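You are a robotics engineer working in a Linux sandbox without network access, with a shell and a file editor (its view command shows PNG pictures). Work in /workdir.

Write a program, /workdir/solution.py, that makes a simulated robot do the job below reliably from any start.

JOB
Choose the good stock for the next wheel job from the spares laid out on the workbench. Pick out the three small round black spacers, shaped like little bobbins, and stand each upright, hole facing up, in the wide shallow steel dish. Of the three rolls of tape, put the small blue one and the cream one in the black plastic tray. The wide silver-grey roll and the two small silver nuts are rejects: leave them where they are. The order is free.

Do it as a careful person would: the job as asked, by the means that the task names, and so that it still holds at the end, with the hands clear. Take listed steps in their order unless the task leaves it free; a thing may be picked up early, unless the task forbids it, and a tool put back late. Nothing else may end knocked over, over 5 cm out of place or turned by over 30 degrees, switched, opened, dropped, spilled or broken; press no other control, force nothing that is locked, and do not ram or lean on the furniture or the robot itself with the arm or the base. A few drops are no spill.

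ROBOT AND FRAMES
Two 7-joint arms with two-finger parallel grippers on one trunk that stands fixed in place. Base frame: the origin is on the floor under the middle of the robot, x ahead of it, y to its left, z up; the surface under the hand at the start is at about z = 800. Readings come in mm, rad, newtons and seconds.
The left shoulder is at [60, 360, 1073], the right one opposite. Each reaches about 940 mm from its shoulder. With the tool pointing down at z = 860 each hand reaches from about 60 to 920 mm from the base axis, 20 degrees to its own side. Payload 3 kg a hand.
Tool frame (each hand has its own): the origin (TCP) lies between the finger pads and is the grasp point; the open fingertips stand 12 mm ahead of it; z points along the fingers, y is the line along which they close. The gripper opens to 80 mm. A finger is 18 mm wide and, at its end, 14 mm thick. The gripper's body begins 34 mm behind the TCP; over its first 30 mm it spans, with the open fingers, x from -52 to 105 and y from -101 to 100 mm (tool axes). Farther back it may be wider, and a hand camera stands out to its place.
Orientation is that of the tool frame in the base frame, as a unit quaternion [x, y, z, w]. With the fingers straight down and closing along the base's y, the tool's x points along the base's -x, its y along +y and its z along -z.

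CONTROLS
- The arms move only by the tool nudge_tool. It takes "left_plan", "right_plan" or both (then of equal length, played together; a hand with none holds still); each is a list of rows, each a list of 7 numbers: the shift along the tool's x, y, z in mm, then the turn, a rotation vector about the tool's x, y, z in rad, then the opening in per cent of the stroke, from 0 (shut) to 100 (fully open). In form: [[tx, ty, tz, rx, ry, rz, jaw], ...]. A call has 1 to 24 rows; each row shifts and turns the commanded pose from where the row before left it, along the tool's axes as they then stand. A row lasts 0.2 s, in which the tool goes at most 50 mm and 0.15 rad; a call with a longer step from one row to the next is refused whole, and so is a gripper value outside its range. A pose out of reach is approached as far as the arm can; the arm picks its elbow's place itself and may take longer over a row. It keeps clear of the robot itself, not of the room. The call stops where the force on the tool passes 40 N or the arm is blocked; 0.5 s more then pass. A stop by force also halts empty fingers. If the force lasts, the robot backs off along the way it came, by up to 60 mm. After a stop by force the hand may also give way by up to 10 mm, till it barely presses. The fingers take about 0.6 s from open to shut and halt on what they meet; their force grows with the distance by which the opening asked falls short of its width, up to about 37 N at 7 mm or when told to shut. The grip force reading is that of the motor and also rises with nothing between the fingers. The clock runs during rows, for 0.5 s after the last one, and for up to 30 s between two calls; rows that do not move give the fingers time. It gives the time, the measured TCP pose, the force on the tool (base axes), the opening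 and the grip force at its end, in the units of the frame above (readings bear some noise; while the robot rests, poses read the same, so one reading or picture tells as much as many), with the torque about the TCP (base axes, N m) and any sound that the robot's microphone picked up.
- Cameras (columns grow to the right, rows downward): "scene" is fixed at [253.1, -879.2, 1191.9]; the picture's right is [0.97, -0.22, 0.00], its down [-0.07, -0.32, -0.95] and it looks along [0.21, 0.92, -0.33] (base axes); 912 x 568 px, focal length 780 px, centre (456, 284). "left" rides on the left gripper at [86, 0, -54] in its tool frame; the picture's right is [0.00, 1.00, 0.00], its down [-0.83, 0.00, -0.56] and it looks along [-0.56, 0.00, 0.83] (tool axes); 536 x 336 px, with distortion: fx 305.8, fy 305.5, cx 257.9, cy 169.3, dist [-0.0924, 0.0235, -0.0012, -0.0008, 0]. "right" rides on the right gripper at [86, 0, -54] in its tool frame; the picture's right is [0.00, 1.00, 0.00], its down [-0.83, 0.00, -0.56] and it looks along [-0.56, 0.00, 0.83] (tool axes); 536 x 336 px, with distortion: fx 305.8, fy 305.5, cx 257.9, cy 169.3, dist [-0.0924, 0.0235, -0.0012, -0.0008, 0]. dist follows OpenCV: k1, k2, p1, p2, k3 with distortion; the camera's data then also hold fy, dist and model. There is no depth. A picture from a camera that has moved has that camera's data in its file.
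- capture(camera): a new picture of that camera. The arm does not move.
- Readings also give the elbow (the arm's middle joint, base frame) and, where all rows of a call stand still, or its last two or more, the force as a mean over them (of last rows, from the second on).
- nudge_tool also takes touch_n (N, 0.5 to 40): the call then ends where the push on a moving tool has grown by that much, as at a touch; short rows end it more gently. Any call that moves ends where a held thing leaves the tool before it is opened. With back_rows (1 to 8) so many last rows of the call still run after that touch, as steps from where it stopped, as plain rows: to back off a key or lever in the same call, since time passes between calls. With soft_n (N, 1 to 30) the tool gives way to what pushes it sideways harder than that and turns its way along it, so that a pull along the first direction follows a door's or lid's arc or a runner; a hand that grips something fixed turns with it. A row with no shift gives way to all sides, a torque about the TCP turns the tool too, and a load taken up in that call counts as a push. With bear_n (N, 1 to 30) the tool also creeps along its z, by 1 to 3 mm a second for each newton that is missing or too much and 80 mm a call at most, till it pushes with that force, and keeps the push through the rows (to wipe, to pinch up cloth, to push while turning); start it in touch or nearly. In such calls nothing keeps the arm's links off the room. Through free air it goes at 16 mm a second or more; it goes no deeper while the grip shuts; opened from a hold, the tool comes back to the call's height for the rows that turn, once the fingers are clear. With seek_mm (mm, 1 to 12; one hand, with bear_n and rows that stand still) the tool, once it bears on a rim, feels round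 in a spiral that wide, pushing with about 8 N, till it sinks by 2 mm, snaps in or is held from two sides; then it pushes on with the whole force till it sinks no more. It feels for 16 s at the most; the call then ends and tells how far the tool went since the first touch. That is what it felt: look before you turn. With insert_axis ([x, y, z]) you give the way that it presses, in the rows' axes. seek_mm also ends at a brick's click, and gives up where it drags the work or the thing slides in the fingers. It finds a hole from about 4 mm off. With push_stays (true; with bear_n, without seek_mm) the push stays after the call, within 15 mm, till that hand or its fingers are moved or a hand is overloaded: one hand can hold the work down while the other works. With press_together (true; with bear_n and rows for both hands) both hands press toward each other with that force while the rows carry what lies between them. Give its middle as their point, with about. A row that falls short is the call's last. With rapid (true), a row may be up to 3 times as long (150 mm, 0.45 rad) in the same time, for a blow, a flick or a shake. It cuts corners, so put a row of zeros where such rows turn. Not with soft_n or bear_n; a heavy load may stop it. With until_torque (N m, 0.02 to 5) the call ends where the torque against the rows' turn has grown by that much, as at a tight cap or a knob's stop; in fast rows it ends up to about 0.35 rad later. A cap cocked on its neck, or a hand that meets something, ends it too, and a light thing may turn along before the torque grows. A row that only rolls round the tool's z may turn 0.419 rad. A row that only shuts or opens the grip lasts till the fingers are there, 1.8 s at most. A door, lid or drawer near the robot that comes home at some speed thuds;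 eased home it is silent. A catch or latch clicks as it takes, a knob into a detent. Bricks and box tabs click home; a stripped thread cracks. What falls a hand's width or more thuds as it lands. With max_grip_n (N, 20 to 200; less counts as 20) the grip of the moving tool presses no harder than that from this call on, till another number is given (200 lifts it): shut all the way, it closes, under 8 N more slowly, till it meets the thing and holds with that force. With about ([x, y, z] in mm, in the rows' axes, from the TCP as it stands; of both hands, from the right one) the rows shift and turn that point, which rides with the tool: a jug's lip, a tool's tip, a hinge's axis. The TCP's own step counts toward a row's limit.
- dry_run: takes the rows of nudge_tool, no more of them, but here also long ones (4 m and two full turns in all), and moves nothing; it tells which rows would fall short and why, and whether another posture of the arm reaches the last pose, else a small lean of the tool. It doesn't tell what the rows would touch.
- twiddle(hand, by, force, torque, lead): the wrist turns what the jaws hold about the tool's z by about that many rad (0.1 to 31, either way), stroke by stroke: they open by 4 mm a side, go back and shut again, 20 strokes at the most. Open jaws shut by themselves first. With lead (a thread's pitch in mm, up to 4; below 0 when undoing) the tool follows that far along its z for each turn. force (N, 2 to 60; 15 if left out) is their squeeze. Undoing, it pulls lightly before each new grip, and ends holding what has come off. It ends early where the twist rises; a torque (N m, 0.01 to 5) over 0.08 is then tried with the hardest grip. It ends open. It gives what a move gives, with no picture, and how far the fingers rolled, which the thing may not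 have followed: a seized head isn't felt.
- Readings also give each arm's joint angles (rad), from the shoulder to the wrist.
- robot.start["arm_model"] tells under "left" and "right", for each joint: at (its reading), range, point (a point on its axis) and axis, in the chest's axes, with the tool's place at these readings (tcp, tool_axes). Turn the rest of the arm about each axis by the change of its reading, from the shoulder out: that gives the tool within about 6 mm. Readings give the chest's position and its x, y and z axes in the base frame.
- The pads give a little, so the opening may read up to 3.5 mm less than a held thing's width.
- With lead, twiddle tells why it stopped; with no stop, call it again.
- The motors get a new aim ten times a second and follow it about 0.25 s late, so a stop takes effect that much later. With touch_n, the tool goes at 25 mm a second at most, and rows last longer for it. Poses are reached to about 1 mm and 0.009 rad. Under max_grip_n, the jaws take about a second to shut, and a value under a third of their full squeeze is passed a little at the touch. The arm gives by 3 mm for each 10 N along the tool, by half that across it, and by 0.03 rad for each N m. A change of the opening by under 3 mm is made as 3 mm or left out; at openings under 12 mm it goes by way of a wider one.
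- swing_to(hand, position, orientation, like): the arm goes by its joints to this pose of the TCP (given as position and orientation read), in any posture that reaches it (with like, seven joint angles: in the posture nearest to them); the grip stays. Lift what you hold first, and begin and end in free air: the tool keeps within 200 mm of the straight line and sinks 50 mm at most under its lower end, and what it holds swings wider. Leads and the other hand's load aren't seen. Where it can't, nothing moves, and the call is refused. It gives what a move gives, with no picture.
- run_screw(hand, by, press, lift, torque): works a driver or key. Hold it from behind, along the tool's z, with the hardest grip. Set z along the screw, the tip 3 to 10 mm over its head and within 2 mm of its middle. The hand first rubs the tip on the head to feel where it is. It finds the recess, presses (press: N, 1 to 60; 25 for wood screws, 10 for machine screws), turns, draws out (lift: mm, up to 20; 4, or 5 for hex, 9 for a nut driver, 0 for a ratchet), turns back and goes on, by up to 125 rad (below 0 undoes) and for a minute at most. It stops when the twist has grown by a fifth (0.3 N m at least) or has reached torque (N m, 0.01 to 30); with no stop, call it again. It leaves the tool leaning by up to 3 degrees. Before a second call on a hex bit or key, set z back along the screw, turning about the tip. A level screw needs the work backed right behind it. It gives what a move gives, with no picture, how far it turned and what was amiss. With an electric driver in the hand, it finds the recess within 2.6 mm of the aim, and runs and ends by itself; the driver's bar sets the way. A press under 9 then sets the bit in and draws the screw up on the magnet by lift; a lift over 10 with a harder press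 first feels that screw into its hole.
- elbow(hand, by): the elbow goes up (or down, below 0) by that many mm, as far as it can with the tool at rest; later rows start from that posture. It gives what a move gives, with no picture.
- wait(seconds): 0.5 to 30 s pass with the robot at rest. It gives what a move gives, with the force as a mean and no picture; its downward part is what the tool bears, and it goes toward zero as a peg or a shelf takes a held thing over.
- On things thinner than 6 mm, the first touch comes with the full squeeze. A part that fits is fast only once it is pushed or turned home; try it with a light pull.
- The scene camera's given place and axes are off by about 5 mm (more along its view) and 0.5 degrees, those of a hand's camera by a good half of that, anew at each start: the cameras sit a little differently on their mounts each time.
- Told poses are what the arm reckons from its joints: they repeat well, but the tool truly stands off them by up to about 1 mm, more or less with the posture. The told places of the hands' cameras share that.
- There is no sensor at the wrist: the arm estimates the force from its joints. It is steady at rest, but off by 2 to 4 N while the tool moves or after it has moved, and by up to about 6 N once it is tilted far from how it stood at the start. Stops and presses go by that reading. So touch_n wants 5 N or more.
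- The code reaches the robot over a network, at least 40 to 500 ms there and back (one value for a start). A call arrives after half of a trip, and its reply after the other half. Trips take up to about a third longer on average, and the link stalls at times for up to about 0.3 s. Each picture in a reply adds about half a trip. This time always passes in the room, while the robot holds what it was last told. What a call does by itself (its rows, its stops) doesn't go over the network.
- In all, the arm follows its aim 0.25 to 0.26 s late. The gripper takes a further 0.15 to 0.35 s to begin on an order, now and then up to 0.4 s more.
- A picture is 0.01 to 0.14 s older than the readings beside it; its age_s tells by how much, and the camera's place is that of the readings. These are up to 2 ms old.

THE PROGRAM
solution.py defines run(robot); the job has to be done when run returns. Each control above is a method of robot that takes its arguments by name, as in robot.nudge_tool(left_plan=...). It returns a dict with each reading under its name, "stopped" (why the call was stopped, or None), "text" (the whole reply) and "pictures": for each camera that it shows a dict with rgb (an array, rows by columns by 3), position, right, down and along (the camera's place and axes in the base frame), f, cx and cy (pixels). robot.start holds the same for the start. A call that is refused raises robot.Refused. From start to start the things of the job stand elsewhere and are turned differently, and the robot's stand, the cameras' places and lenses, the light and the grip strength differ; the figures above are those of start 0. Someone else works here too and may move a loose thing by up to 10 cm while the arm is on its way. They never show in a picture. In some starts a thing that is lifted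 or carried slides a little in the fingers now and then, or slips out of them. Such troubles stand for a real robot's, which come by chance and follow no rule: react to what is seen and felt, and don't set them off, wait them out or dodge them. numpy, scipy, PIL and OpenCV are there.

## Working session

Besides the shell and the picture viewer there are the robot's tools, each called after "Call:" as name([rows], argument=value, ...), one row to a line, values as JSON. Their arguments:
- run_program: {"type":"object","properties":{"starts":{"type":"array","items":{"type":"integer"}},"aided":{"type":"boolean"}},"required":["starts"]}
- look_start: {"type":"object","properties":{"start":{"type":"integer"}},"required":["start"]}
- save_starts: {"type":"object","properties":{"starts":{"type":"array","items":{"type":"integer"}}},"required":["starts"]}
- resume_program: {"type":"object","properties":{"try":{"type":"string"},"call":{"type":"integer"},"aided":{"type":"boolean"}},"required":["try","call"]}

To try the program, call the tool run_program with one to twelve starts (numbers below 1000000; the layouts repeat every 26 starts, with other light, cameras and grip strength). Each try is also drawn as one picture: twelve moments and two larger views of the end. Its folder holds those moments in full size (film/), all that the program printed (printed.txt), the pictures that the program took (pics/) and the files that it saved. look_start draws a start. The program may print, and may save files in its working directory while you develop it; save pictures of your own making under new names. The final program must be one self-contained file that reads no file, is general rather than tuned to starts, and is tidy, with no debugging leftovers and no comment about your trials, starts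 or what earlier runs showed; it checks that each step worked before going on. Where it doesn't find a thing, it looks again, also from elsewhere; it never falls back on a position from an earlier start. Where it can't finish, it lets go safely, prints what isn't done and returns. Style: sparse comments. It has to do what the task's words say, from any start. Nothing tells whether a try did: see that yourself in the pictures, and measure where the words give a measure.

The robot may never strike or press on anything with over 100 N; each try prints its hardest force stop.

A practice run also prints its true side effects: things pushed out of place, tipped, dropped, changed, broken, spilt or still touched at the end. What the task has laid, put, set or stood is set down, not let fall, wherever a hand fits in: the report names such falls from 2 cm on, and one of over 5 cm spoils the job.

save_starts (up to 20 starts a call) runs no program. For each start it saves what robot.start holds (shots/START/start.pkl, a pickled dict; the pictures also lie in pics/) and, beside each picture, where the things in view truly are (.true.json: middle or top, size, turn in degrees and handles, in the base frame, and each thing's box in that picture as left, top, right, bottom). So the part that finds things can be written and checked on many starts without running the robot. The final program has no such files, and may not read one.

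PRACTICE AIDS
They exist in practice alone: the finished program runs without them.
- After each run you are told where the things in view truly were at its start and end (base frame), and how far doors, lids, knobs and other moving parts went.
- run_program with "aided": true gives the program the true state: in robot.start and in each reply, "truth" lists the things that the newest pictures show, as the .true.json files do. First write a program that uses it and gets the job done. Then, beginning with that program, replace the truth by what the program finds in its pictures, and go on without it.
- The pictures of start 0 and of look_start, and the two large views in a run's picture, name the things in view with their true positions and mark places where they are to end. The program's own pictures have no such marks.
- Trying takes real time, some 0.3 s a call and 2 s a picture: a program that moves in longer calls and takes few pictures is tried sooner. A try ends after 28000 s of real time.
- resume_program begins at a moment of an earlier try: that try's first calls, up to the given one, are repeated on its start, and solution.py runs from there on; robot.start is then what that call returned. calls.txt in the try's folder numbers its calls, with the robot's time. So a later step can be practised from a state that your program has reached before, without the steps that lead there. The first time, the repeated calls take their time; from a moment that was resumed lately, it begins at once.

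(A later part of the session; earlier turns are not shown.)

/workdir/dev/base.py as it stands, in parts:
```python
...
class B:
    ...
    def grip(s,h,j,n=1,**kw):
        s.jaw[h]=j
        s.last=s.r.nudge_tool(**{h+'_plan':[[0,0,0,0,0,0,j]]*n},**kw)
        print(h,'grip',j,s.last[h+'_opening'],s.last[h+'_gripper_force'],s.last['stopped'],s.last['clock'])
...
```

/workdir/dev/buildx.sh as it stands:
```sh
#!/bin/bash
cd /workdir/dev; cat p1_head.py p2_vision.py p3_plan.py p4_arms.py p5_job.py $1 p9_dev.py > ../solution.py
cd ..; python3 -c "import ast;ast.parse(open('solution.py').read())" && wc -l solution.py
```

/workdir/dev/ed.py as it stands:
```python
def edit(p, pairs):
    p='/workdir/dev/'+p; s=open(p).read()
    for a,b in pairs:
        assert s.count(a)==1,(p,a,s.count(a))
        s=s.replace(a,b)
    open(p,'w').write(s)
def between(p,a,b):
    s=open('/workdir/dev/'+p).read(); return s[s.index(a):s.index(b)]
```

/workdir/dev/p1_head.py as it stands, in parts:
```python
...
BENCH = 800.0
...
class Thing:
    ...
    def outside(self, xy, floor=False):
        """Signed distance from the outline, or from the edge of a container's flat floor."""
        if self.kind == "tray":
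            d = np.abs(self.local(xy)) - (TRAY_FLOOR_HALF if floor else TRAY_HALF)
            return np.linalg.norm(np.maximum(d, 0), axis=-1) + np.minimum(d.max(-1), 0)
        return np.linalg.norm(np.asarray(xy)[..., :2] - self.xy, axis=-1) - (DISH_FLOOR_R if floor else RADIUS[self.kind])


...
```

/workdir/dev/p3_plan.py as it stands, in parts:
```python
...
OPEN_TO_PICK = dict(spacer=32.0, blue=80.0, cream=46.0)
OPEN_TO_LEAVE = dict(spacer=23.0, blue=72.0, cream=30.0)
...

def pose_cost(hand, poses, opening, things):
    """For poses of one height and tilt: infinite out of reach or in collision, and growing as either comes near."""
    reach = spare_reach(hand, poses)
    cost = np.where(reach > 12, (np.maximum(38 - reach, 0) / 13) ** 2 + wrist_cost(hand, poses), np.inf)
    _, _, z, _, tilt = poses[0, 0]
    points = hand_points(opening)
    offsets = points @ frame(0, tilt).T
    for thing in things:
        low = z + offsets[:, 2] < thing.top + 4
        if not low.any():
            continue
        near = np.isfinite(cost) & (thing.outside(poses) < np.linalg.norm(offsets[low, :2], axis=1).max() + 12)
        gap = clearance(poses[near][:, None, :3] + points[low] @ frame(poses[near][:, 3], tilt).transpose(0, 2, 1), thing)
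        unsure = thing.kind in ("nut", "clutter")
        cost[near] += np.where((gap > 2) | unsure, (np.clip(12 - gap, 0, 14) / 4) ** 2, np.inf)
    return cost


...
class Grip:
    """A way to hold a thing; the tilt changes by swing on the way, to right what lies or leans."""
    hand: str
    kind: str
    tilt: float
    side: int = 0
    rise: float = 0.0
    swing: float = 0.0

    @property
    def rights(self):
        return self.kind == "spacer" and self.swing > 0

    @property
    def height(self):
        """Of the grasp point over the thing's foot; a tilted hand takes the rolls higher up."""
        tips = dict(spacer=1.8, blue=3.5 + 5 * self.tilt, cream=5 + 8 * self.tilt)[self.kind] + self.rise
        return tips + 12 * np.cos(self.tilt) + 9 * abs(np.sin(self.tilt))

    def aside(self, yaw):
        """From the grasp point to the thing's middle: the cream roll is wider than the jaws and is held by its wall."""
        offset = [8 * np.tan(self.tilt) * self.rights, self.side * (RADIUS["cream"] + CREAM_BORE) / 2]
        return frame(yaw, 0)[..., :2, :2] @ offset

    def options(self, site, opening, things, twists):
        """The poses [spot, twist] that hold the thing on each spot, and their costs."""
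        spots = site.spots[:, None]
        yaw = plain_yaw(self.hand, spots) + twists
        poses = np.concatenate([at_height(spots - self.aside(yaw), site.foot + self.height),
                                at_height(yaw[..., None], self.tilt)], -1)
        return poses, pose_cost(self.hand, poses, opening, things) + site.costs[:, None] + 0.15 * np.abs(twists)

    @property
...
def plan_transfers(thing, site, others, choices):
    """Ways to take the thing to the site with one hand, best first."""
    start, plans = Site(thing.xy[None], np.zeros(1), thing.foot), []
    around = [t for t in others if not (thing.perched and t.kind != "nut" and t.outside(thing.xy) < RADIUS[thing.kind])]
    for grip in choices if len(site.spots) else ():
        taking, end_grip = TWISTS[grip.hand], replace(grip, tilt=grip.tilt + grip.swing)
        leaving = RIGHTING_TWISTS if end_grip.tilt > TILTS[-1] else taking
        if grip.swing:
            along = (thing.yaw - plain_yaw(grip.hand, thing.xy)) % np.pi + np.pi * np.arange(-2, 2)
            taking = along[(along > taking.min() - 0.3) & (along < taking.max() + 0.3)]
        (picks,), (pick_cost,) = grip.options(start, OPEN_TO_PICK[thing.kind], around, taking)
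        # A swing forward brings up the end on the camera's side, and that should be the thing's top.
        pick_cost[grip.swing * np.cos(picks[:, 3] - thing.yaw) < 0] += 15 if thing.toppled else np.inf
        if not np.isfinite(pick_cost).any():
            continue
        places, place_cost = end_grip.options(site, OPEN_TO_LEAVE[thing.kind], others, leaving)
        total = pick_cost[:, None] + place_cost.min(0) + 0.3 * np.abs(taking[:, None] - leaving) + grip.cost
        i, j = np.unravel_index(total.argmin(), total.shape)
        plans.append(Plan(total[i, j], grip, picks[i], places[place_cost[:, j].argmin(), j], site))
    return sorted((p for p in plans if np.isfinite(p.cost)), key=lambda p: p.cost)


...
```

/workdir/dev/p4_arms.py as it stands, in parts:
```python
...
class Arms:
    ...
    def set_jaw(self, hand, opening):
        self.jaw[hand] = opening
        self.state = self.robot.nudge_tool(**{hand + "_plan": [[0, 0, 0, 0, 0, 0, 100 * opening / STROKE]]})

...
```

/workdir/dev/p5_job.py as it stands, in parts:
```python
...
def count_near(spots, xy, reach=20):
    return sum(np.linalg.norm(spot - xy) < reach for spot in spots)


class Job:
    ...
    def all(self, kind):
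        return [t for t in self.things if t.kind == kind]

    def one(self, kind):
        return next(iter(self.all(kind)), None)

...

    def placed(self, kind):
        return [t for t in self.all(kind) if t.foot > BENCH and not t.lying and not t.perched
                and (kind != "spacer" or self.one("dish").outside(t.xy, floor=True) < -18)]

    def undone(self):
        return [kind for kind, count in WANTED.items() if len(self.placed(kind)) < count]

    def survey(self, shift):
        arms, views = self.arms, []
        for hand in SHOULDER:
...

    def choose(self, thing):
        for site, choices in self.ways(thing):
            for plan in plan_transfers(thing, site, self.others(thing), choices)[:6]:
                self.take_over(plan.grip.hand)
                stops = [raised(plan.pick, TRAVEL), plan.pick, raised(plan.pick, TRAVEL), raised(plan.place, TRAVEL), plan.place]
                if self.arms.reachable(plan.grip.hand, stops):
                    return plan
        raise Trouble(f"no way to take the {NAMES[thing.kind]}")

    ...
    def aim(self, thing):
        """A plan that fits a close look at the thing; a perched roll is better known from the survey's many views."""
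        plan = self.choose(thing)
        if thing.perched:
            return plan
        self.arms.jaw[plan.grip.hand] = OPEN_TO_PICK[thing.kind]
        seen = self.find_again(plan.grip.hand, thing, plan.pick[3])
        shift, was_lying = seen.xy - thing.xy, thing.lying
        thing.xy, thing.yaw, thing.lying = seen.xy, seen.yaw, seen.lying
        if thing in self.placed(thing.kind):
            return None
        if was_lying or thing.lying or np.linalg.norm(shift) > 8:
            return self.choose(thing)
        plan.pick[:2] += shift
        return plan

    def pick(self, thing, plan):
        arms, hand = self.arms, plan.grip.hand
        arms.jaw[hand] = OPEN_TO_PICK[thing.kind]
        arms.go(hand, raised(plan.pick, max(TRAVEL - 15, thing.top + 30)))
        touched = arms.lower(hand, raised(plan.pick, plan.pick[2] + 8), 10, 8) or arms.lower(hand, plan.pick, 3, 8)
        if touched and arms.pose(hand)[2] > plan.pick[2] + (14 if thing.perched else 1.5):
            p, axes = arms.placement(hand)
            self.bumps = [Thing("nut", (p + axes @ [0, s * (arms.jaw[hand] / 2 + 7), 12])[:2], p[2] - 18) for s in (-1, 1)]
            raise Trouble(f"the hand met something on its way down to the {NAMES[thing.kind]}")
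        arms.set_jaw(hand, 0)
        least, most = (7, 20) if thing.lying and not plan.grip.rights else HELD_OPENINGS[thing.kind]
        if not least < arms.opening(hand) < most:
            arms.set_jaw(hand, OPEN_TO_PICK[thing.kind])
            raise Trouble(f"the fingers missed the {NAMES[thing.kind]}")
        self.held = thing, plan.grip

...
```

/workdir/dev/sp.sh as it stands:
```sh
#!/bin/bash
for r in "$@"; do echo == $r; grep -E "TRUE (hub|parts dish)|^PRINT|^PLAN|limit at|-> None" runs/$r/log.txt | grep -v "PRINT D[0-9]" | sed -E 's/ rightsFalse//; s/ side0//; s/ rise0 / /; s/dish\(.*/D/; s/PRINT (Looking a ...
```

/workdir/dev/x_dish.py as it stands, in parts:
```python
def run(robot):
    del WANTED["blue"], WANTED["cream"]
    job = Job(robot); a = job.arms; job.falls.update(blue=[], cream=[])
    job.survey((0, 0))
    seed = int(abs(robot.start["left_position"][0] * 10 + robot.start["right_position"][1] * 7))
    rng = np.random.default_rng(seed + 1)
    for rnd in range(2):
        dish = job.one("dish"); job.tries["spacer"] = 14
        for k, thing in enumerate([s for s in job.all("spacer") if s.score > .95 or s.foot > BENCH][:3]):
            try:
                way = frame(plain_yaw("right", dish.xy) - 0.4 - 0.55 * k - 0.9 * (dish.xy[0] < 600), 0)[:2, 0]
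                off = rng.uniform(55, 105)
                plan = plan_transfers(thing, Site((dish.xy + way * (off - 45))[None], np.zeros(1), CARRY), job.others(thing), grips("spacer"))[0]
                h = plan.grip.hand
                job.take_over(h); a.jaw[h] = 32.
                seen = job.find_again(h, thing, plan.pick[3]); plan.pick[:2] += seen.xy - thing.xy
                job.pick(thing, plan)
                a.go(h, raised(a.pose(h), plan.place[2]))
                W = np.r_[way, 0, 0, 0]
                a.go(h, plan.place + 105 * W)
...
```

Call:
run_program(starts=[0,4,6,10,8], aided=true)

```text
start 0: the program ran to its end; ended at 625 s after 369 calls; force stops 0; side effects: spacer tipped; hub spacer was let fall 3 cm into its place; hub spacer was let fall 4 cm into its place; picture: runs/016_start0/film.png
truly, at the start (base frame, mm): hub spacer middle [339.0, 227.0, 805.0], turned -152.0 degrees; dish top [517.0, -343.0, 814.0], turned -75.0 degrees; hub spacer middle [542.0, -36.0, 805.0], turned -107.0 degrees; hub spacer middle [398.0, -112.0, 805.0], turned -127.0 degrees; insulating tape middle [557.0, 55.0, 809.0], turned 65.0 degrees; tray top [809.0, 244.0, 804.0], turned 167.0 degrees; masking tape middle [428.0, 289.0, 812.0], turned -170.0 degrees; duct tape middle [415.0, 128.0, 824.0], turned 104.0 degrees; spare eight mm nut middle [598.0, 319.0, 803.0], turned 116.0 degrees; spare eight mm nut middle [509.0, -83.0, 803.0], turned -176.0 degrees; parts dish middle [517.0, -343.0, 821.0], turned -75.0 degrees; parts tray middle [809.0, 244.0, 820.0], turned 167.0 degrees
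truly, at the end (base frame, mm): hub spacer middle [549.0, -309.0, 819.0], turned 135.0 degrees; dish top [517.0, -343.0, 814.0], turned -75.0 degrees; hub spacer middle [524.0, -310.0, 819.0], turned -137.0 degrees; hub spacer middle [506.0, -304.0, 819.0], turned 176.0 degrees; insulating tape middle [557.0, 55.0, 809.0], turned 65.0 degrees; tray top [809.0, 244.0, 804.0], turned 167.0 degrees; masking tape middle [428.0, 289.0, 812.0], turned -170.0 degrees; duct tape middle [415.0, 128.0, 824.0], turned 104.0 degrees; spare eight mm nut middle [598.0, 319.0, 803.0], turned 116.0 degrees; spare eight mm nut middle [509.0, -83.0, 803.0], turned -176.0 degrees; parts dish middle [517.0, -343.0, 821.0], turned -75.0 degrees
D94 / D63 / D64 / no way to take the spacer / no way to take the spacer / no way to take the spacer / no way to take the spacer / no way to take the spacer / no way to take the spacer / no way to take the spacer / no way to take the spacer / no way to take the spacer / no way to take the spacer / Not done: 1 spacer not in place in the dish

start 4: the program ran to its end; ended at 730 s after 402 calls; force stops 0; side effects: hub spacer was let fall 4 cm into its place; hub spacer was let fall 4 cm into its place; hub spacer was let fall 4 cm into its place; picture: runs/016_start4/film.png
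truly, at the start (base frame, mm): hub spacer middle [502.0, 85.0, 805.0], turned -61.0 degrees; dish top [858.0, -218.0, 814.0], turned -124.0 degrees; hub spacer middle [481.0, 118.0, 805.0], turned -1.0 degrees; hub spacer middle [759.0, -46.0, 805.0], turned 57.0 degrees; insulating tape middle [538.0, -82.0, 809.0], turned 117.0 degrees; tray top [644.0, 421.0, 804.0], turned 0.0 degrees; masking tape middle [282.0, 151.0, 812.0], turned -39.0 degrees; duct tape middle [400.0, 17.0, 824.0], turned -77.0 degrees; spare eight mm nut middle [566.0, 173.0, 803.0], turned -82.0 degrees; spare eight mm nut middle [441.0, 148.0, 803.0], turned 58.0 degrees; parts tray middle [644.0, 421.0, 820.0], turned 0.0 degrees; parts dish middle [858.0, -218.0, 821.0], turned -124.0 degrees
truly, at the end (base frame, mm): hub spacer middle [811.0, -208.0, 819.0], turned -100.0 degrees; dish top [858.0, -218.0, 814.0], turned -124.0 degrees; hub spacer middle [824.0, -186.0, 819.0], turned 33.0 degrees; hub spacer middle [847.0, -179.0, 819.0], turned 41.0 degrees; insulating tape middle [538.0, -82.0, 809.0], turned 117.0 degrees; tray top [644.0, 421.0, 804.0], turned 0.0 degrees; masking tape middle [282.0, 151.0, 812.0], turned -39.0 degrees; duct tape middle [400.0, 17.0, 824.0], turned -77.0 degrees; spare eight mm nut middle [566.0, 173.0, 803.0], turned -82.0 degrees; spare eight mm nut middle [441.0, 148.0, 803.0], turned 58.0 degrees
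truly, parts that move: degreaser spray trigger turns from 0 (shut) to 20 (open) degrees: -0 at the start, -0 to -0 on the way, -0 at the end
D88 / D73 / D75 / no way to take the spacer / no way to take the spacer / no way to take the spacer / no way to take the spacer / no way to take the spacer / no way to take the spacer / no way to take the spacer / no way to take the spacer / no way to take the spacer / no way to take the spacer / Not done: 2 spacer not in place in the dish

start 6: the program ran to its end; ended at 1068 s after 472 calls; force stops 0; side effects: spacer tipped; hub spacer was let fall 3 cm into its place; hub spacer was let fall 4 cm into its place; hub spacer was let fall 4 cm into its place; picture: runs/016_start6/film.png
truly, at the start (base frame, mm): hub spacer middle [469.0, 211.0, 805.0], turned -62.0 degrees; dish top [933.0, -349.0, 814.0], turned 132.0 degrees; hub spacer middle [440.0, 7.0, 805.0], turned -126.0 degrees; hub spacer middle [589.0, 17.0, 805.0], turned 49.0 degrees; insulating tape middle [744.0, -59.0, 809.0], turned -58.0 degrees; tray top [844.0, 323.0, 804.0], turned -32.0 degrees; masking tape middle [494.0, 99.0, 812.0], turned 135.0 degrees; duct tape middle [526.0, -79.0, 824.0], turned -84.0 degrees; spare eight mm nut middle [691.0, 19.0, 803.0], turned -118.0 degrees; spare eight mm nut middle [824.0, -169.0, 803.0], turned -144.0 degrees; parts tray middle [844.0, 323.0, 820.0], turned -32.0 degrees
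truly, at the end (base frame, mm): hub spacer middle [918.0, -297.0, 821.0], turned -115.0 degrees; dish top [933.0, -349.0, 814.0], turned 132.0 degrees; hub spacer middle [857.0, -320.0, 805.0], turned -36.0 degrees; hub spacer middle [931.0, -318.0, 819.0], turned 99.0 degrees; insulating tape middle [744.0, -59.0, 809.0], turned -58.0 degrees; tray top [844.0, 323.0, 804.0], turned -32.0 degrees; masking tape middle [494.0, 99.0, 812.0], turned 135.0 degrees; duct tape middle [526.0, -79.0, 824.0], turned -84.0 degrees; spare eight mm nut middle [691.0, 19.0, 803.0], turned -118.0 degrees; spare eight mm nut middle [824.0, -169.0, 803.0], turned -144.0 degrees
D57 / x row 4 (right hand): SLIP / D68 / D91 / x list index out of range / D87 / no way to take the spacer / no way to take the spacer / no way to take the spacer / no way to take the spacer / no way to take the spacer / no way to take the spacer / no way to take the spacer / no way to take the spacer / no way to take the spacer / no way to take the spacer / Not done: 2 spacer not in place in the dish

start 10: the program ran to its end; ended at 803 s after 492 calls; force stops 0; side effects: spacer tipped; hub spacer was let fall 4 cm into its place; picture: runs/016_start10/film.png
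truly, at the start (base frame, mm): hub spacer middle [612.0, 91.0, 805.0], turned -48.0 degrees; dish top [737.0, -233.0, 814.0], turned 125.0 degrees; hub spacer middle [393.0, 185.0, 805.0], turned -36.0 degrees; hub spacer middle [600.0, -144.0, 805.0], turned -51.0 degrees; insulating tape middle [546.0, -100.0, 809.0], turned 134.0 degrees; tray top [715.0, 303.0, 804.0], turned 129.0 degrees; masking tape middle [307.0, 70.0, 812.0], turned 34.0 degrees; duct tape middle [442.0, -38.0, 824.0], turned -51.0 degrees; spare eight mm nut middle [405.0, 83.0, 803.0], turned 7.0 degrees; spare eight mm nut middle [593.0, -50.0, 803.0], turned 164.0 degrees; parts dish middle [737.0, -233.0, 821.0], turned 125.0 degrees; parts tray middle [715.0, 303.0, 820.0], turned 129.0 degrees
truly, at the end (base frame, mm): hub spacer middle [687.0, -228.0, 819.0], turned -108.0 degrees; dish top [737.0, -233.0, 814.0], turned 125.0 degrees; hub spacer middle [729.0, -182.0, 819.0], turned -74.0 degrees; hub spacer middle [725.0, -235.0, 819.0], turned 28.0 degrees; insulating tape middle [546.0, -100.0, 809.0], turned 134.0 degrees; tray top [715.0, 303.0, 804.0], turned 129.0 degrees; masking tape middle [307.0, 70.0, 812.0], turned 34.0 degrees; duct tape middle [442.0, -38.0, 824.0], turned -51.0 degrees; spare eight mm nut middle [405.0, 83.0, 803.0], turned 7.0 degrees; spare eight mm nut middle [593.0, -50.0, 803.0], turned 164.0 degrees
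D67 / D103 / x row 4 (right hand): SLIP / D93 / D94 / x row 5 (right hand): SLIP / no way to take the spacer / no way to take the spacer / no way to take the spacer / no way to take the spacer / no way to take the spacer / no way to take the spacer / no way to take the spacer / no way to take the spacer / no way to take the spacer / no way to take the spacer / Not done: 2 spacer not in place in the dish

start 8: the program ran to its end; ended at 845 s after 443 calls; force stops 0; side effects: hub spacer was let fall 4 cm into its place; picture: runs/016_start8/film.png
truly, at the start (base frame, mm): hub spacer middle [654.0, -140.0, 805.0], turned -4.0 degrees; dish top [874.0, -589.0, 814.0], turned 51.0 degrees; hub spacer middle [463.0, 41.0, 805.0], turned 104.0 degrees; hub spacer middle [703.0, -193.0, 805.0], turned 134.0 degrees; insulating tape middle [511.0, -265.0, 809.0], turned -28.0 degrees; tray top [809.0, 94.0, 804.0], turned 151.0 degrees; masking tape middle [307.0, 2.0, 812.0], turned -144.0 degrees; duct tape middle [560.0, -95.0, 824.0], turned -49.0 degrees; spare eight mm nut middle [478.0, -136.0, 803.0], turned -68.0 degrees; spare eight mm nut middle [580.0, -349.0, 803.0], turned 33.0 degrees
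truly, at the end (base frame, mm): hub spacer middle [863.0, -611.0, 819.0], turned 118.0 degrees; dish top [874.0, -589.0, 814.0], turned 51.0 degrees; hub spacer middle [833.0, -574.0, 819.0], turned -139.0 degrees; hub spacer middle [879.0, -553.0, 819.0], turned 157.0 degrees; insulating tape middle [511.0, -265.0, 809.0], turned -28.0 degrees; tray top [809.0, 94.0, 804.0], turned 151.0 degrees; masking tape middle [307.0, 2.0, 812.0], turned -144.0 degrees; duct tape middle [560.0, -95.0, 824.0], turned -49.0 degrees; spare eight mm nut middle [478.0, -136.0, 803.0], turned -68.0 degrees; spare eight mm nut middle [580.0, -349.0, 803.0], turned 33.0 degrees
truly, parts that move: degreaser spray trigger turns from 0 (shut) to 20 (open) degrees: -0 at the start, -0 to -0 on the way, -0 at the end
x row 13 (right hand): SLIP / D57 / D60 / row 3 (right hand): SLIP / Not done: 1 spacer not in place in the dish
```

```bash
cd /workdir && bash dev/sp.sh 016_start0 016_start4 016_start6 016_start10 016_start8 | grep -v "^P(" ; for s in 0 4 6 10 8; do grep ^DISH runs/016_start$s/log.txt | tail -2; done
```

```text
== 016_start0
 TRUE s (339, 227, 805) 0
 TRUE s (542, -36, 805) 0
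 TRUE s (398, -112, 805) 0
 TRUE parts dish (517, -343, 821) 0
at [ 486.7 -253.32] [ 515.22 -342.71]
 TRUE s (506, -304, 819) 180
at [ 530.33 -281.27] [ 515.22 -342.71]
 TRUE s (524, -310, 819) 0
at [ 561.01 -297.45] [ 515.22 -342.71]
 TRUE s (549, -309, 819) 0
no way to take the spacer
Not done: 1 spacer not in place in the dish
== 016_start4
 TRUE s (502, 85, 805) 0
 TRUE s (481, 118, 805) 0
 TRUE s (759, -46, 805) 0
 TRUE parts dish (858, -218, 821) 0
at [ 770.61 -198.05] [ 856.19 -217.44]
 TRUE s (811, -208, 819) 0
at [ 803.92 -166.47] [ 856.19 -217.44]
 TRUE s (824, -186, 819) 0
at [ 837.75 -144.63] [ 856.19 -217.44]
 TRUE s (847, -179, 819) 0
no way to take the spacer
Not done: 2 spacer not in place in the dish
== 016_start6
 TRUE s (469, 211, 805) 0
 TRUE s (440, 7, 805) 0
 TRUE s (589, 17, 805) 0
 TRUE parts dish (933, -349, 821) 0
at [ 880.33 -329.08] [ 932.92 -350.65]
 TRUE s (900, -338, 819) 0
x stopped in row 4 (right hand): the held thing left the tool; the commanded pose is now the measured one
fall [480 198 869 6.19 0.44]
 TRUE s (505, 194, 805) 180
at [ 927.4 -283.16] [ 932.92 -350.65]
 TRUE s (930, -311, 819) 0
 TRUE s (920, -371, 819) 180
at [ 848.84 -315.97] [ 933.35 -350.64]
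x list index out of range
 TRUE s (857, -320, 805) 0
at [ 926.24 -263.56] [ 933.35 -350.64]
 TRUE s (918, -297, 821) 90
 TRUE s (931, -318, 819) 0
no way to take the spacer
no way to take the spacer
no way to take the spacer
no way to take the spacer
Not done: 2 spacer not in place in the dish
== 016_start10
 TRUE s (612, 91, 805) 0
 TRUE s (393, 185, 805) 0
 TRUE s (600, -144, 805) 0
 TRUE parts dish (737, -233, 821) 0
at [ 672.86 -219.92] [ 738.08 -234.28]
 TRUE s (698, -226, 819) 0
at [ 664.17 -163.09] [ 738.08 -234.28]
 TRUE s (673, -172, 805) 0
x stopped in row 4 (right hand): the held thing left the tool; the commanded pose is now the measured one
fall [405 172 867 4.13 0. ]
 TRUE s (411, 155, 807) 90
 TRUE s (395, 162, 805) 0
 TRUE s (755, -255, 819) 0
 TRUE s (747, -212, 819) 0
at [ 647.85 -214.59] [ 738.26 -234.53]
 TRUE s (688, -229, 819) 0
 TRUE s (704, -226, 819) 0
at [ 670.89 -169.59] [ 738.26 -234.53]
 TRUE s (687, -228, 819) 0
 TRUE s (725, -235, 819) 180
x stopped in row 5 (right hand): the held thing left the tool; the commanded pose is now the measured one
fall [731 -187 866 2.27 -0. ]
 TRUE s (729, -182, 819) 0
no way to take the spacer
Not done: 2 spacer not in place in the dish
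== 016_start8
 TRUE s (654, -140, 805) 0
 TRUE s (463, 41, 805) 0
 TRUE s (703, -193, 805) 0
 TRUE parts dish (874, -589, 821) 0
x stopped in row 13 (right hand): the held thing left the tool; the commanded pose is now the measured one
fall [614 -240 868 4.73 0.26]
 TRUE s (626, -254, 805) 0
at [ 852.96 -536.74] [ 872.23 -590.45]
 TRUE s (861, -558, 819) 0
at [ 884.49 -531.68] [ 872.23 -590.45]
 TRUE s (863, -611, 819) 0
 TRUE s (879, -553, 819) 0
stopped in row 3 (right hand): the held thing left the tool; the commanded pose is now the measured one
fall [840 -581 856 5.83 0.26]
 TRUE s (833, -574, 819) 0
Not done: 1 spacer not in place in the dish
DISH dish(514.9,-343.0,800|0.58) [spacer(521.7,-310.2,814|0.92), spacer(503.2,-303.9,814|0.68), spacer(546.9,-308.9,814|0.90)]
DISH dish(515.2,-343.2,800|0.63) [spacer(522.1,-310.2,814|0.92), spacer(503.2,-303.9,814|0.68), spacer(547.1,-308.8,814|0.90)]
DISH dish(856.1,-217.8,800|0.67) [spacer(845.2,-179.9,814|0.86), spacer(822.6,-187.2,814|0.94), spacer(809.5,-208.8,814|0.83)]
DISH dish(856.3,-218.1,800|0.70) [spacer(845.5,-179.9,814|0.85), spacer(822.8,-187.4,814|0.93), spacer(809.2,-209.0,814|0.81)]
DISH dish(933.0,-350.3,800|0.65) [spacer(931.9,-320.0,814|0.81), spacer(919.2,-298.5,814,LYING,y160|0.50)]
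DISH dish(932.9,-350.8,800|0.60) [spacer(932.2,-320.0,814|0.83), spacer(919.7,-297.8,814,LYING,y150|0.50)]
DISH dish(737.8,-233.7,800|0.65) [spacer(724.3,-235.3,814|0.86), spacer(686.9,-228.4,814|0.82), spacer(728.6,-182.8,814|0.78)]
DISH dish(737.8,-234.1,800|0.60) [spacer(724.4,-235.1,814|0.86), spacer(687.0,-228.6,814|0.82), spacer(728.7,-182.7,814|0.76)]
DISH dish(872.4,-590.2,800|0.59) [spacer(831.6,-576.1,814|0.86), spacer(877.8,-555.7,814|0.73), spacer(861.2,-614.0,814|0.89)]
DISH dish(872.9,-590.3,800|0.67) [spacer(831.5,-576.0,814|0.86), spacer(877.8,-555.5,814|0.72), spacer(861.1,-613.3,814|0.88)]
```

```bash
cd /workdir && python3 - <<'E'
exec(open('/workdir/dev/ed.py').read())
edit('p3_plan.py',[
('def pose_cost(hand, poses, opening, things):','def pose_cost(hand, poses, opening, things, least_gap):'),
('(gap > 2) | unsure','(gap > least_gap) | unsure'),
('''    """A way to hold a thing; the tilt changes by swing on the way, to right what lies or leans."""
''','''    """A way to hold a thing.

    The tilt changes by swing on the way, to right what lies or leans. Where room is short,
    the thing is taken ahead of the pads' middle, with the fingers barely open.
    """
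'''),
('''    swing: float = 0.0

''','''    swing: float = 0.0
    ahead: float = 0.0

    @property
    def opening(self):
        return (OPEN_TO_LEAVE if self.ahead else OPEN_TO_PICK)[self.kind]

'''),
('offset = [8 * np.tan(self.tilt) * self.rights,','offset = [self.ahead + 8 * np.tan(self.tilt) * self.rights,'),
('''        return poses, pose_cost(self.hand, poses, opening, things) + site.costs[:, None] + 0.15 * np.abs(twists)
''','''        cost = pose_cost(self.hand, poses, opening, things, -1.5 if self.ahead else 2)
        return poses, cost + site.costs[:, None] + 0.15 * np.abs(twists)
'''),
('grip.options(start, OPEN_TO_PICK[thing.kind], around','grip.options(start, grip.opening, around'),
])
edit('p5_job.py',[
('''            for plan in plan_transfers(thing, site, self.others(thing), choices)[:6]:
''','''            snug = [replace(grip, ahead=ahead) for grip in choices for ahead in (-5.5, 5.5)]
            for plan in (plan_transfers(thing, site, others, choices) or plan_transfers(thing, site, others, snug))[:6]:
'''),
('''    def choose(self, thing):
''','''    def choose(self, thing):
        others = self.others(thing)
'''),
('''        self.arms.jaw[plan.grip.hand] = OPEN_TO_PICK[thing.kind]''','''        self.arms.jaw[plan.grip.hand] = plan.grip.opening'''),
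('''        arms.jaw[hand] = OPEN_TO_PICK[thing.kind]''','''        arms.jaw[hand] = plan.grip.opening'''),
('''arms.set_jaw(hand, OPEN_TO_PICK[thing.kind])''','''arms.set_jaw(hand, plan.grip.opening)'''),
(between('p5_job.py','    def placed','    def undone'),
'''    def placed(self, kind):
        return [t for t in self.all(kind) if t.foot > BENCH and not (t.lying or t.perched or self.off_centre(t))]

    def off_centre(self, thing):
        """A spacer that stands at the wall of the dish is worth a few tries to move it in."""
        return (thing.kind == "spacer" and self.one("dish").outside(thing.xy, floor=True) > -18
                and count_near(self.setbacks, thing.xy, 8) < 3)

'''),
])
s=open('/workdir/dev/x_dish.py').read()
s=s.replace('rng.uniform(55, 105)','rng.uniform(80, 112)').replace('- 0.4 - 0.55 * k','+ 0.2 - 1.1 * k').replace('seed + 1','seed + 2')
open('/workdir/dev/x_dish.py','w').write(s)
E
bash dev/buildx.sh x_dish.py
```

```text
1272 solution.py
```

Call:
run_program(starts=[0,4,6,10,7], aided=true)

```text
start 0: the program ran to its end; ended at 831 s after 459 calls; force stops 1, the hardest at 46 N; side effects: none; picture: runs/017_start0/film.png
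truly, at the start (base frame, mm): hub spacer middle [339.0, 227.0, 805.0], turned -152.0 degrees; dish top [517.0, -343.0, 814.0], turned -75.0 degrees; hub spacer middle [542.0, -36.0, 805.0], turned -107.0 degrees; hub spacer middle [398.0, -112.0, 805.0], turned -127.0 degrees; insulating tape middle [557.0, 55.0, 809.0], turned 65.0 degrees; tray top [809.0, 244.0, 804.0], turned 167.0 degrees; masking tape middle [428.0, 289.0, 812.0], turned -170.0 degrees; duct tape middle [415.0, 128.0, 824.0], turned 104.0 degrees; spare eight mm nut middle [598.0, 319.0, 803.0], turned 116.0 degrees; spare eight mm nut middle [509.0, -83.0, 803.0], turned -176.0 degrees; parts dish middle [517.0, -343.0, 821.0], turned -75.0 degrees; parts tray middle [809.0, 244.0, 820.0], turned 167.0 degrees
truly, at the end (base frame, mm): hub spacer middle [528.0, -318.0, 819.0], turned -24.0 degrees; dish top [517.0, -343.0, 814.0], turned -75.0 degrees; hub spacer middle [587.0, -324.0, 847.0], turned 140.0 degrees; hub spacer middle [494.0, -343.0, 819.0], turned -155.0 degrees; insulating tape middle [557.0, 55.0, 809.0], turned 65.0 degrees; tray top [809.0, 244.0, 804.0], turned 167.0 degrees; masking tape middle [428.0, 289.0, 812.0], turned -170.0 degrees; duct tape middle [415.0, 128.0, 824.0], turned 104.0 degrees; spare eight mm nut middle [598.0, 319.0, 803.0], turned 116.0 degrees; spare eight mm nut middle [509.0, -83.0, 803.0], turned -176.0 degrees; parts dish middle [517.0, -343.0, 821.0], turned -75.0 degrees
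x the fingers missed the spacer / D82 / D90 / row 5 (right hand): SLIP / no spacer where one was expected / D82 / x the hand met something on its way down to the spacer / D102 / row 12 (left hand): SLIP / no spacer where one was expected / Not done: 1 spacer not in place in the dish

start 4: the program ran to its end; ended at 743 s after 392 calls; force stops 0; side effects: spacer tipped; spacer tipped; spacer tipped; picture: runs/017_start4/film.png
truly, at the start (base frame, mm): hub spacer middle [502.0, 85.0, 805.0], turned -61.0 degrees; dish top [858.0, -218.0, 814.0], turned -124.0 degrees; hub spacer middle [481.0, 118.0, 805.0], turned -1.0 degrees; hub spacer middle [759.0, -46.0, 805.0], turned 57.0 degrees; insulating tape middle [538.0, -82.0, 809.0], turned 117.0 degrees; tray top [644.0, 421.0, 804.0], turned 0.0 degrees; masking tape middle [282.0, 151.0, 812.0], turned -39.0 degrees; duct tape middle [400.0, 17.0, 824.0], turned -77.0 degrees; spare eight mm nut middle [566.0, 173.0, 803.0], turned -82.0 degrees; spare eight mm nut middle [441.0, 148.0, 803.0], turned 58.0 degrees; parts tray middle [644.0, 421.0, 820.0], turned 0.0 degrees; parts dish middle [858.0, -218.0, 821.0], turned -124.0 degrees
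truly, at the end (base frame, mm): hub spacer middle [858.0, -196.0, 819.0], turned 30.0 degrees; dish top [858.0, -218.0, 814.0], turned -124.0 degrees; hub spacer middle [865.0, -237.0, 819.0], turned -102.0 degrees; hub spacer middle [829.0, -222.0, 819.0], turned -60.0 degrees; insulating tape middle [538.0, -82.0, 809.0], turned 117.0 degrees; tray top [644.0, 421.0, 804.0], turned 0.0 degrees; masking tape middle [282.0, 151.0, 812.0], turned -39.0 degrees; duct tape middle [400.0, 17.0, 824.0], turned -77.0 degrees; spare eight mm nut middle [566.0, 173.0, 803.0], turned -82.0 degrees; spare eight mm nut middle [441.0, 148.0, 803.0], turned 58.0 degrees
D106 / x row 11 (right hand): SLIP / x the right hand fell short / no way to take the spacer / no way to take the spacer / D89 / D95 / x row 4 (right hand): SLIP / the spacer is not seen standing in the dish / Done.

start 6: the program ran to its end; ended at 986 s after 445 calls; force stops 0; side effects: spacer tipped; picture: runs/017_start6/film.png
truly, at the start (base frame, mm): hub spacer middle [469.0, 211.0, 805.0], turned -62.0 degrees; dish top [933.0, -349.0, 814.0], turned 132.0 degrees; hub spacer middle [440.0, 7.0, 805.0], turned -126.0 degrees; hub spacer middle [589.0, 17.0, 805.0], turned 49.0 degrees; insulating tape middle [744.0, -59.0, 809.0], turned -58.0 degrees; tray top [844.0, 323.0, 804.0], turned -32.0 degrees; masking tape middle [494.0, 99.0, 812.0], turned 135.0 degrees; duct tape middle [526.0, -79.0, 824.0], turned -84.0 degrees; spare eight mm nut middle [691.0, 19.0, 803.0], turned -118.0 degrees; spare eight mm nut middle [824.0, -169.0, 803.0], turned -144.0 degrees; parts tray middle [844.0, 323.0, 820.0], turned -32.0 degrees
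truly, at the end (base frame, mm): hub spacer middle [923.0, -331.0, 819.0], turned -140.0 degrees; dish top [933.0, -349.0, 814.0], turned 132.0 degrees; hub spacer middle [897.0, -350.0, 819.0], turned 158.0 degrees; hub spacer middle [920.0, -369.0, 819.0], turned -123.0 degrees; insulating tape middle [744.0, -59.0, 809.0], turned -58.0 degrees; tray top [844.0, 323.0, 804.0], turned -32.0 degrees; masking tape middle [494.0, 99.0, 812.0], turned 135.0 degrees; duct tape middle [526.0, -79.0, 824.0], turned -84.0 degrees; spare eight mm nut middle [691.0, 19.0, 803.0], turned -118.0 degrees; spare eight mm nut middle [824.0, -169.0, 803.0], turned -144.0 degrees
D95 / D86 / x the right hand fell short / D105 / D92 / x the right hand fell short / row 13 (right hand): SLIP / the hand met something on its way down to the spacer / the hand met something on its way down to the spacer / Done.

start 10: the program ran to its end; ended at 905 s after 526 calls; force stops 0; side effects: spacer tipped; hub spacer was let fall 4 cm into its place; picture: runs/017_start10/film.png
truly, at the start (base frame, mm): hub spacer middle [612.0, 91.0, 805.0], turned -48.0 degrees; dish top [737.0, -233.0, 814.0], turned 125.0 degrees; hub spacer middle [393.0, 185.0, 805.0], turned -36.0 degrees; hub spacer middle [600.0, -144.0, 805.0], turned -51.0 degrees; insulating tape middle [546.0, -100.0, 809.0], turned 134.0 degrees; tray top [715.0, 303.0, 804.0], turned 129.0 degrees; masking tape middle [307.0, 70.0, 812.0], turned 34.0 degrees; duct tape middle [442.0, -38.0, 824.0], turned -51.0 degrees; spare eight mm nut middle [405.0, 83.0, 803.0], turned 7.0 degrees; spare eight mm nut middle [593.0, -50.0, 803.0], turned 164.0 degrees; parts dish middle [737.0, -233.0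, 821.0], turned 125.0 degrees; parts tray middle [715.0, 303.0, 820.0], turned 129.0 degrees
truly, at the end (base frame, mm): hub spacer middle [669.0, -263.0, 807.0], turned -111.0 degrees; dish top [737.0, -233.0, 814.0], turned 125.0 degrees; hub spacer middle [754.0, -253.0, 819.0], turned -124.0 degrees; hub spacer middle [757.0, -164.0, 847.0], turned -83.0 degrees; insulating tape middle [546.0, -100.0, 809.0], turned 134.0 degrees; tray top [715.0, 303.0, 804.0], turned 129.0 degrees; masking tape middle [307.0, 70.0, 812.0], turned 34.0 degrees; duct tape middle [442.0, -38.0, 824.0], turned -51.0 degrees; spare eight mm nut middle [405.0, 83.0, 803.0], turned 7.0 degrees; spare eight mm nut middle [593.0, -50.0, 803.0], turned 164.0 degrees
x row 4 (right hand): SLIP / D82 / D88 / row 5 (right hand): SLIP / D101 / D87 / D97 / no spacer where one was expected / no way to take the spacer / no way to take the spacer / no way to take the spacer / no way to take the spacer / no way to take the spacer / no way to take the spacer / no way to take the spacer / the hand met something on its way down to the spacer / Not done: 2 spacer not in place in the dish

start 7: the program ran to its end; ended at 675 s after 411 calls; force stops 0; side effects: spacer tipped; spacer tipped; spacer on the floor; spacer was dropped, not set down; picture: runs/017_start7/film.png
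truly, at the start (base frame, mm): hub spacer middle [467.0, 242.0, 805.0], turned -77.0 degrees; dish top [723.0, -247.0, 814.0], turned -2.0 degrees; hub spacer middle [770.0, -37.0, 805.0], turned -75.0 degrees; hub spacer middle [814.0, -50.0, 805.0], turned 10.0 degrees; insulating tape middle [856.0, -101.0, 809.0], turned 133.0 degrees; tray top [698.0, 342.0, 804.0], turned 123.0 degrees; masking tape middle [387.0, 85.0, 812.0], turned 42.0 degrees; duct tape middle [517.0, -72.0, 824.0], turned 140.0 degrees; spare eight mm nut middle [629.0, -137.0, 803.0], turned 52.0 degrees; spare eight mm nut middle [634.0, -37.0, 803.0], turned 166.0 degrees; parts dish middle [723.0, -247.0, 821.0], turned -2.0 degrees; parts tray middle [698.0, 342.0, 820.0], turned 123.0 degrees
truly, at the end (base frame, mm): dish top [724.0, -247.0, 814.0], turned -2.0 degrees; hub spacer middle [699.0, -249.0, 819.0], turned -57.0 degrees; hub spacer middle [733.0, -222.0, 819.0], turned 109.0 degrees; insulating tape middle [856.0, -101.0, 809.0], turned 133.0 degrees; tray top [698.0, 342.0, 804.0], turned 123.0 degrees; masking tape middle [387.0, 85.0, 812.0], turned 42.0 degrees; duct tape middle [517.0, -72.0, 824.0], turned 140.0 degrees; spare eight mm nut middle [629.0, -137.0, 803.0], turned 52.0 degrees; spare eight mm nut middle [634.0, -37.0, 803.0], turned 166.0 degrees
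truly, parts that move: degreaser spray trigger turns from 0 (shut) to 20 (open) degrees: -0 at the start, -0 to -0 on the way, -0 at the end
D91 / D91 / x the fingers missed the spacer / D89 / D99 / D97 / no spacer where one was expected / no spacer where one was expected / no spacer where one was expected / Not done: 1 spacer not in place in the dish
```

```bash
cd /workdir && bash dev/sp.sh 017_start0 017_start4 017_start6 017_start10 017_start7 | sed -E 's/\] \[[-0-9 .]*\]//; s/stopped in row.*left the tool.*/SLIP/; s/\|[0-9.]*//; s/ TRUE s//; s/\[ ?([-0-9]+)\.[0-9]* +([-0-9]+)\.[0-9]* *\]/[\1 \2]/g' | grep -vE "^P\(.*,800\) .* D$" | cut -c1-75 | uniq; grep -B3 -A2 "limit at" runs/017_start0/log.txt | cut -c1-170; grep -B2 "fell short" runs/017_start[46]/log.txt | cut -c1-170
```

```text
== 017_start0
 (339, 227, 805) 0
 (542, -36, 805) 0
 (398, -112, 805) 0
 TRUE parts dish (517, -343, 821) 0
x the fingers missed the spacer
 (459, -151, 805) 0
at [ 530.86 -262.19
 (529, -292, 819) 0
at [ 601.53 -318.21
 (558, -320, 819) 0
 (494, -343, 819) 0
P(556.1,-319.5,814) right tilt15 c6.7 [551 -322 829 3.75 0.26 D
SLIP
fall [537 -323 865 3.87 0.26]
 (496, -314, 821) 90
 (527, -294, 819) 0
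P(525.2,-293.8,814) right tilt15 c13.4 [523 -298 829 4.33 0.26 D
 (530, -368, 819) 0
P(493.9,-313.6,814,LYING,y220) right tilt-20 rise0.0 rightsTrue c20.5 [495 
P(494.7,-315.4,814,LYING,y220) right tilt-10 rise0.0 rightsTrue c14.4 [497 
 (477, -191, 805) 0
LOOK spacer(509.8,-79.3,800) -> None
no spacer
 (530, -317, 819) 0
at [ 450.8 -292.83
 (488, -323, 821) 90
 #227 t397.6 r n4 [491.9, -342.3, 841.2] w32.2 F[-0.9, -2.8, 4.9] Q[-0 0 0 
x the hand met something on its way down to the spacer
at [ 613.06 -314.94
 (587, -324, 847) 0
P(486.2,-322.5,814,LYING,y40) right tilt-20 rise0.0 rightsTrue c48.8 [488 -
P(486.6,-323.6,814,LYING,y40) right tilt20 rise1.5 c14.7 [486 -323 831 2.53
 (476, -201, 807) 90
P(474.3,-202.2,800,LYING,y50) left tilt-20 rise0.0 rightsTrue c0.6 [476 -19
SLIP
fall [472 -175 828 0.91 0.11]
 (472, -161, 807) 90
P(471.3,-163,800,LYING,y50) left tilt-20 rise0.0 rightsTrue c0.5 [473 -160 
 (471, -156, 805) 0
 (528, -318, 819) 0
LOOK spacer(574.5,367.2,800) -> None
no spacer
Not done: 1 spacer not in place in the dish
== 017_start4
 (502, 85, 805) 0
 (481, 118, 805) 0
 (759, -46, 805) 0
 TRUE parts dish (858, -218, 821) 0
at [ 757.53 -256.52
 (779, -255, 805) 180
x SLIP
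fall [670 -53 869 5. 0.61]
 (685, -48, 807) 90
x the right hand fell short
 (650, 25, 805) 0
 (830, -221, 819) 0
no way to take the spacer
P(685.3,-49,800,LYING,y70) left tilt-20 rise0.0 rightsTrue c0.6 [686 -46 81
 (623, -55, 805) 0
 (865, -239, 819) 0
no way to take the spacer
 (857, -193, 819) 180
at [ 773.85 -250.22
 (745, -315, 807) 90
at [ 785.3 -154.8
 (765, -110, 807) 90
x SLIP
fall [856 -194 840 5.62 0.35]
 (858, -196, 819) 180
 (827, -222, 821) 90
the spacer is not seen standing in the dish
P(743.8,-315.8,800,LYING,y280) right tilt-20 rise0.0 rightsTrue c1.5 [744 -
 (623, -48, 805) 180
 (865, -237, 819) 180
P(826.9,-222.6,814,LYING,y190) right tilt-20 rise0.0 rightsTrue c1.4 [824 -
P(825.7,-221.8,814,LYING,y190) right tilt-20 rise0.0 rightsTrue c1.5 [822 -
 (626, -52, 805) 180
 (829, -222, 819) 180
Done.
== 017_start6
 (469, 211, 805) 0
 (440, 7, 805) 0
 (589, 17, 805) 0
 TRUE parts dish (933, -349, 821) 0
at [ 839.8 -370.47
 (929, -354, 819) 0
at [ 878.82 -283.78
 (921, -332, 821) 90
x the right hand fell short
 (624, 76, 805) 0
 (896, -351, 819) 0
P(922.6,-332.5,814,LYING,y320) right tilt25 rise1.5 c20.3 [922 -332 831 5.9
P(922.1,-333.2,814,LYING,y320) right tilt25 rise1.5 c20.0 [922 -333 831 5.9
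 (626, -22, 807) 90
 (933, -349, 819) 0
P(624.7,-23.8,800,LYING,y50) left tilt-20 rise0.0 rightsTrue c0.8 [626 -21 
 (623, 45, 805) 0
 (921, -328, 819) 0
 (935, -351, 819) 0
at [ 830.5 -372.51
 (844, -368, 805) 0
 (937, -348, 819) 0
at [ 875.26 -279.02
 (894, -246, 807) 90
x the right hand fell short
 (623, 76, 805) 0
P(894.3,-248.6,800,LYING,y0) right tilt35 c6.5 [894 -248 816 5.54 0.61 None
SLIP
fall [694 -114 856 4.98 0.61]
 (584, -130, 807) 90
 (897, -350, 819) 0
P(583.2,-127.5,800,LYING,y240) left tilt8 c0.9 [583 -127 814 2.39 0.14 None
 (629, -27, 807) 90
P(627.7,-28.7,800,LYING,y80) left tilt-20 rise0.0 rightsTrue c0.6 [628 -25 
 (624, 48, 805) 180
 (920, -369, 819) 180
the hand met something on its way down to the spacer
 (923, -331, 819) 0
Done.
== 017_start10
 (612, 91, 805) 0
 (393, 185, 805) 0
 (600, -144, 805) 0
 TRUE parts dish (737, -233, 821) 0
x SLIP
fall [598 -178 866 3.12 0. ]
 (598, -182, 805) 0
at [ 676.47 -180.58
 (700, -198, 819) 180
at [ 759.48 -149. 
 (769, -115, 805) 0
 (754, -254, 819) 0
 (745, -212, 819) 0
P(700.7,-198.4,814) right tilt15 c8.0 [704 -202 829 5.48 0.26 D
SLIP
fall [705 -202 865 5.43 0.27]
 (701, -199, 819) 180
P(700,-199.7,814) right tilt15 c8.5 [703 -203 829 5.48 0.26 D
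 (715, -239, 819) 180
at [ 644.22 -272.48
 (669, -263, 807) 90
at [ 672.85 -177.53
 (701, -202, 819) 0
at [ 761.92 -140.63
 (757, -164, 847) 0
P(700.5,-202.8,814) right tilt15 c4.6 [704 -206 829 5.65 0.26 D
 (754, -253, 819) 0
LOOK spacer(370.5,85.8,800) -> None
no spacer
no way to take the spacer
P(670.9,-262.7,800,LYING,y330) right tilt20 c8.5 [670 -262 816 1.9 0.35 Non
the hand met something on its way down to the spacer
Not done: 2 spacer not in place in the dish
== 017_start7
 (467, 242, 805) 0
 (770, -37, 805) 0
 (814, -50, 805) 0
 TRUE parts dish (723, -247, 821) 0
at [ 639.62 -278.97
 (686, -266, 819) 0
at [ 657.18 -185.34
x the fingers missed the spacer
 (686, -265, 819) 0
 (734, -222, 819) 180
 (800, -2, 805) 0
 (740, -264, 819) 0
P(686.6,-264.4,814) right tilt0 c2.2 [691 -261 827 3.64 0.  D
 (702, -250, 819) 0
 TRUE parts dish (724, -247, 821) 0
at [ 641.95 -278.05
 (1483, -154, 5) 180
at [ 651.16 -180.09
 (678, -234, 821) 90
at [ 749.51 -152.56
 (760, -218, 821) 90
P(760,-216.6,814) right tilt15 c2.1 [755 -220 829 3.87 0.26 D
P(758.9,-216.4,814,LYING,y210) right tilt-10 rise0.0 rightsTrue c8.0 [752 -
P(678.5,-232.7,814,LYING,y350) right tilt-20 rise0.0 rightsTrue c9.3 [686 -
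 (650, 26, 805) 0
P(677,-234.4,814,LYING,y350) right tilt-20 rise0.0 rightsTrue c7.7 [685 -23
 (552, 48, 805) 180
LOOK spacer(443,108.8,800) -> None
no spacer
 (733, -222, 819) 0
 (699, -249, 819) 180
LOOK spacer(541.4,37.2,800) -> None
no spacer
LOOK spacer(632.3,-36,800) -> None
no spacer
Not done: 1 spacer not in place in the dish
   TRUE hub spacer (488.0, -323.0, 821.0) 90
LOOK spacer(491.6,-342.8,814|0.82) -> spacer(491.8,-342.9,814|0.81)
  #226 t395.3 r n5 [492.1, -343.5, 875.2] w32.2 F[0.1, -2.1, 0.7] Q[-0.7  0.1  0.7  2.6 -0.1  0.5  0.1]  
  #227 t397.6 r n4 [491.9, -342.3, 841.2] w32.2 F[-0.9, -2.8, 4.9] Q[-0.7  0.2  0.7  2.6 -0.3  0.4  0.2] 8 stopped in row 4 (right hand): the force on the tool passed its
  #228 t398.7 r n1 [492.0, -342.1, 841.2] w32.1 F[-0.5, -3.5, 4.2] Q[-0.7  0.2  0.7  2.6 -0.3  0.4  0.2] 8 stopped in row 1 (right hand): the force on the tool changed by
PRINT x the hand met something on its way down to the spacer
runs/017_start4/log.txt-  #42 t78.9 r n4 [759.8, -46.7, 868.6] w14.4 F[0.8, 1.3, 1.7] Q[-0.   0.9  0.6  1.5 -0.6  0.7 -2.8]  
runs/017_start4/log.txt-  #43 t80.8 r n7 [867.9, -74.9, 868.6] w14.1 F[0.5, 1.4, 2.6] Q[ 0.2  1.4  0.5  0.4 -0.6  1.1 -2.9]   right hand out of reach, approached as far a
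runs/017_start4/log.txt:PRINT x the right hand fell short
--
runs/017_start6/log.txt-  #44 t99.1 r n4 [587.5, 15.1, 870.0] w14.9 F[0.1, -1.3, -1.7] Q[ 0.6  0.8  0.2  1.4 -0.6  1.4 -0.6]  
runs/017_start6/log.txt-  #45 t103.2 r n19 [942.3, -187.3, 868.2] w14.9 F[-0.3, -0.5, -2.8] Q[ 0.1  1.4  0.4  0.5 -0.7  0.7 -2.5]   right hand out of reach, approached as
runs/017_start6/log.txt:PRINT x the right hand fell short
--
runs/017_start6/log.txt-  #202 t435.1 r n4 [939.4, -349.0, 870.0] w14.9 F[0.9, 1.3, -2.1] Q[-0.3  1.3  0.6  0.9 -1.1  0.6 -2.5]  
runs/017_start6/log.txt-  #203 t436.9 r n7 [960.2, -296.8, 870.0] w14.9 F[0.8, 1.2, -2.9] Q[-0.1  1.5  0.7  0.4 -0.9  0.7 -2.7]   right hand out of reach, approached as f
runs/017_start6/log.txt:PRINT x the right hand fell short
```

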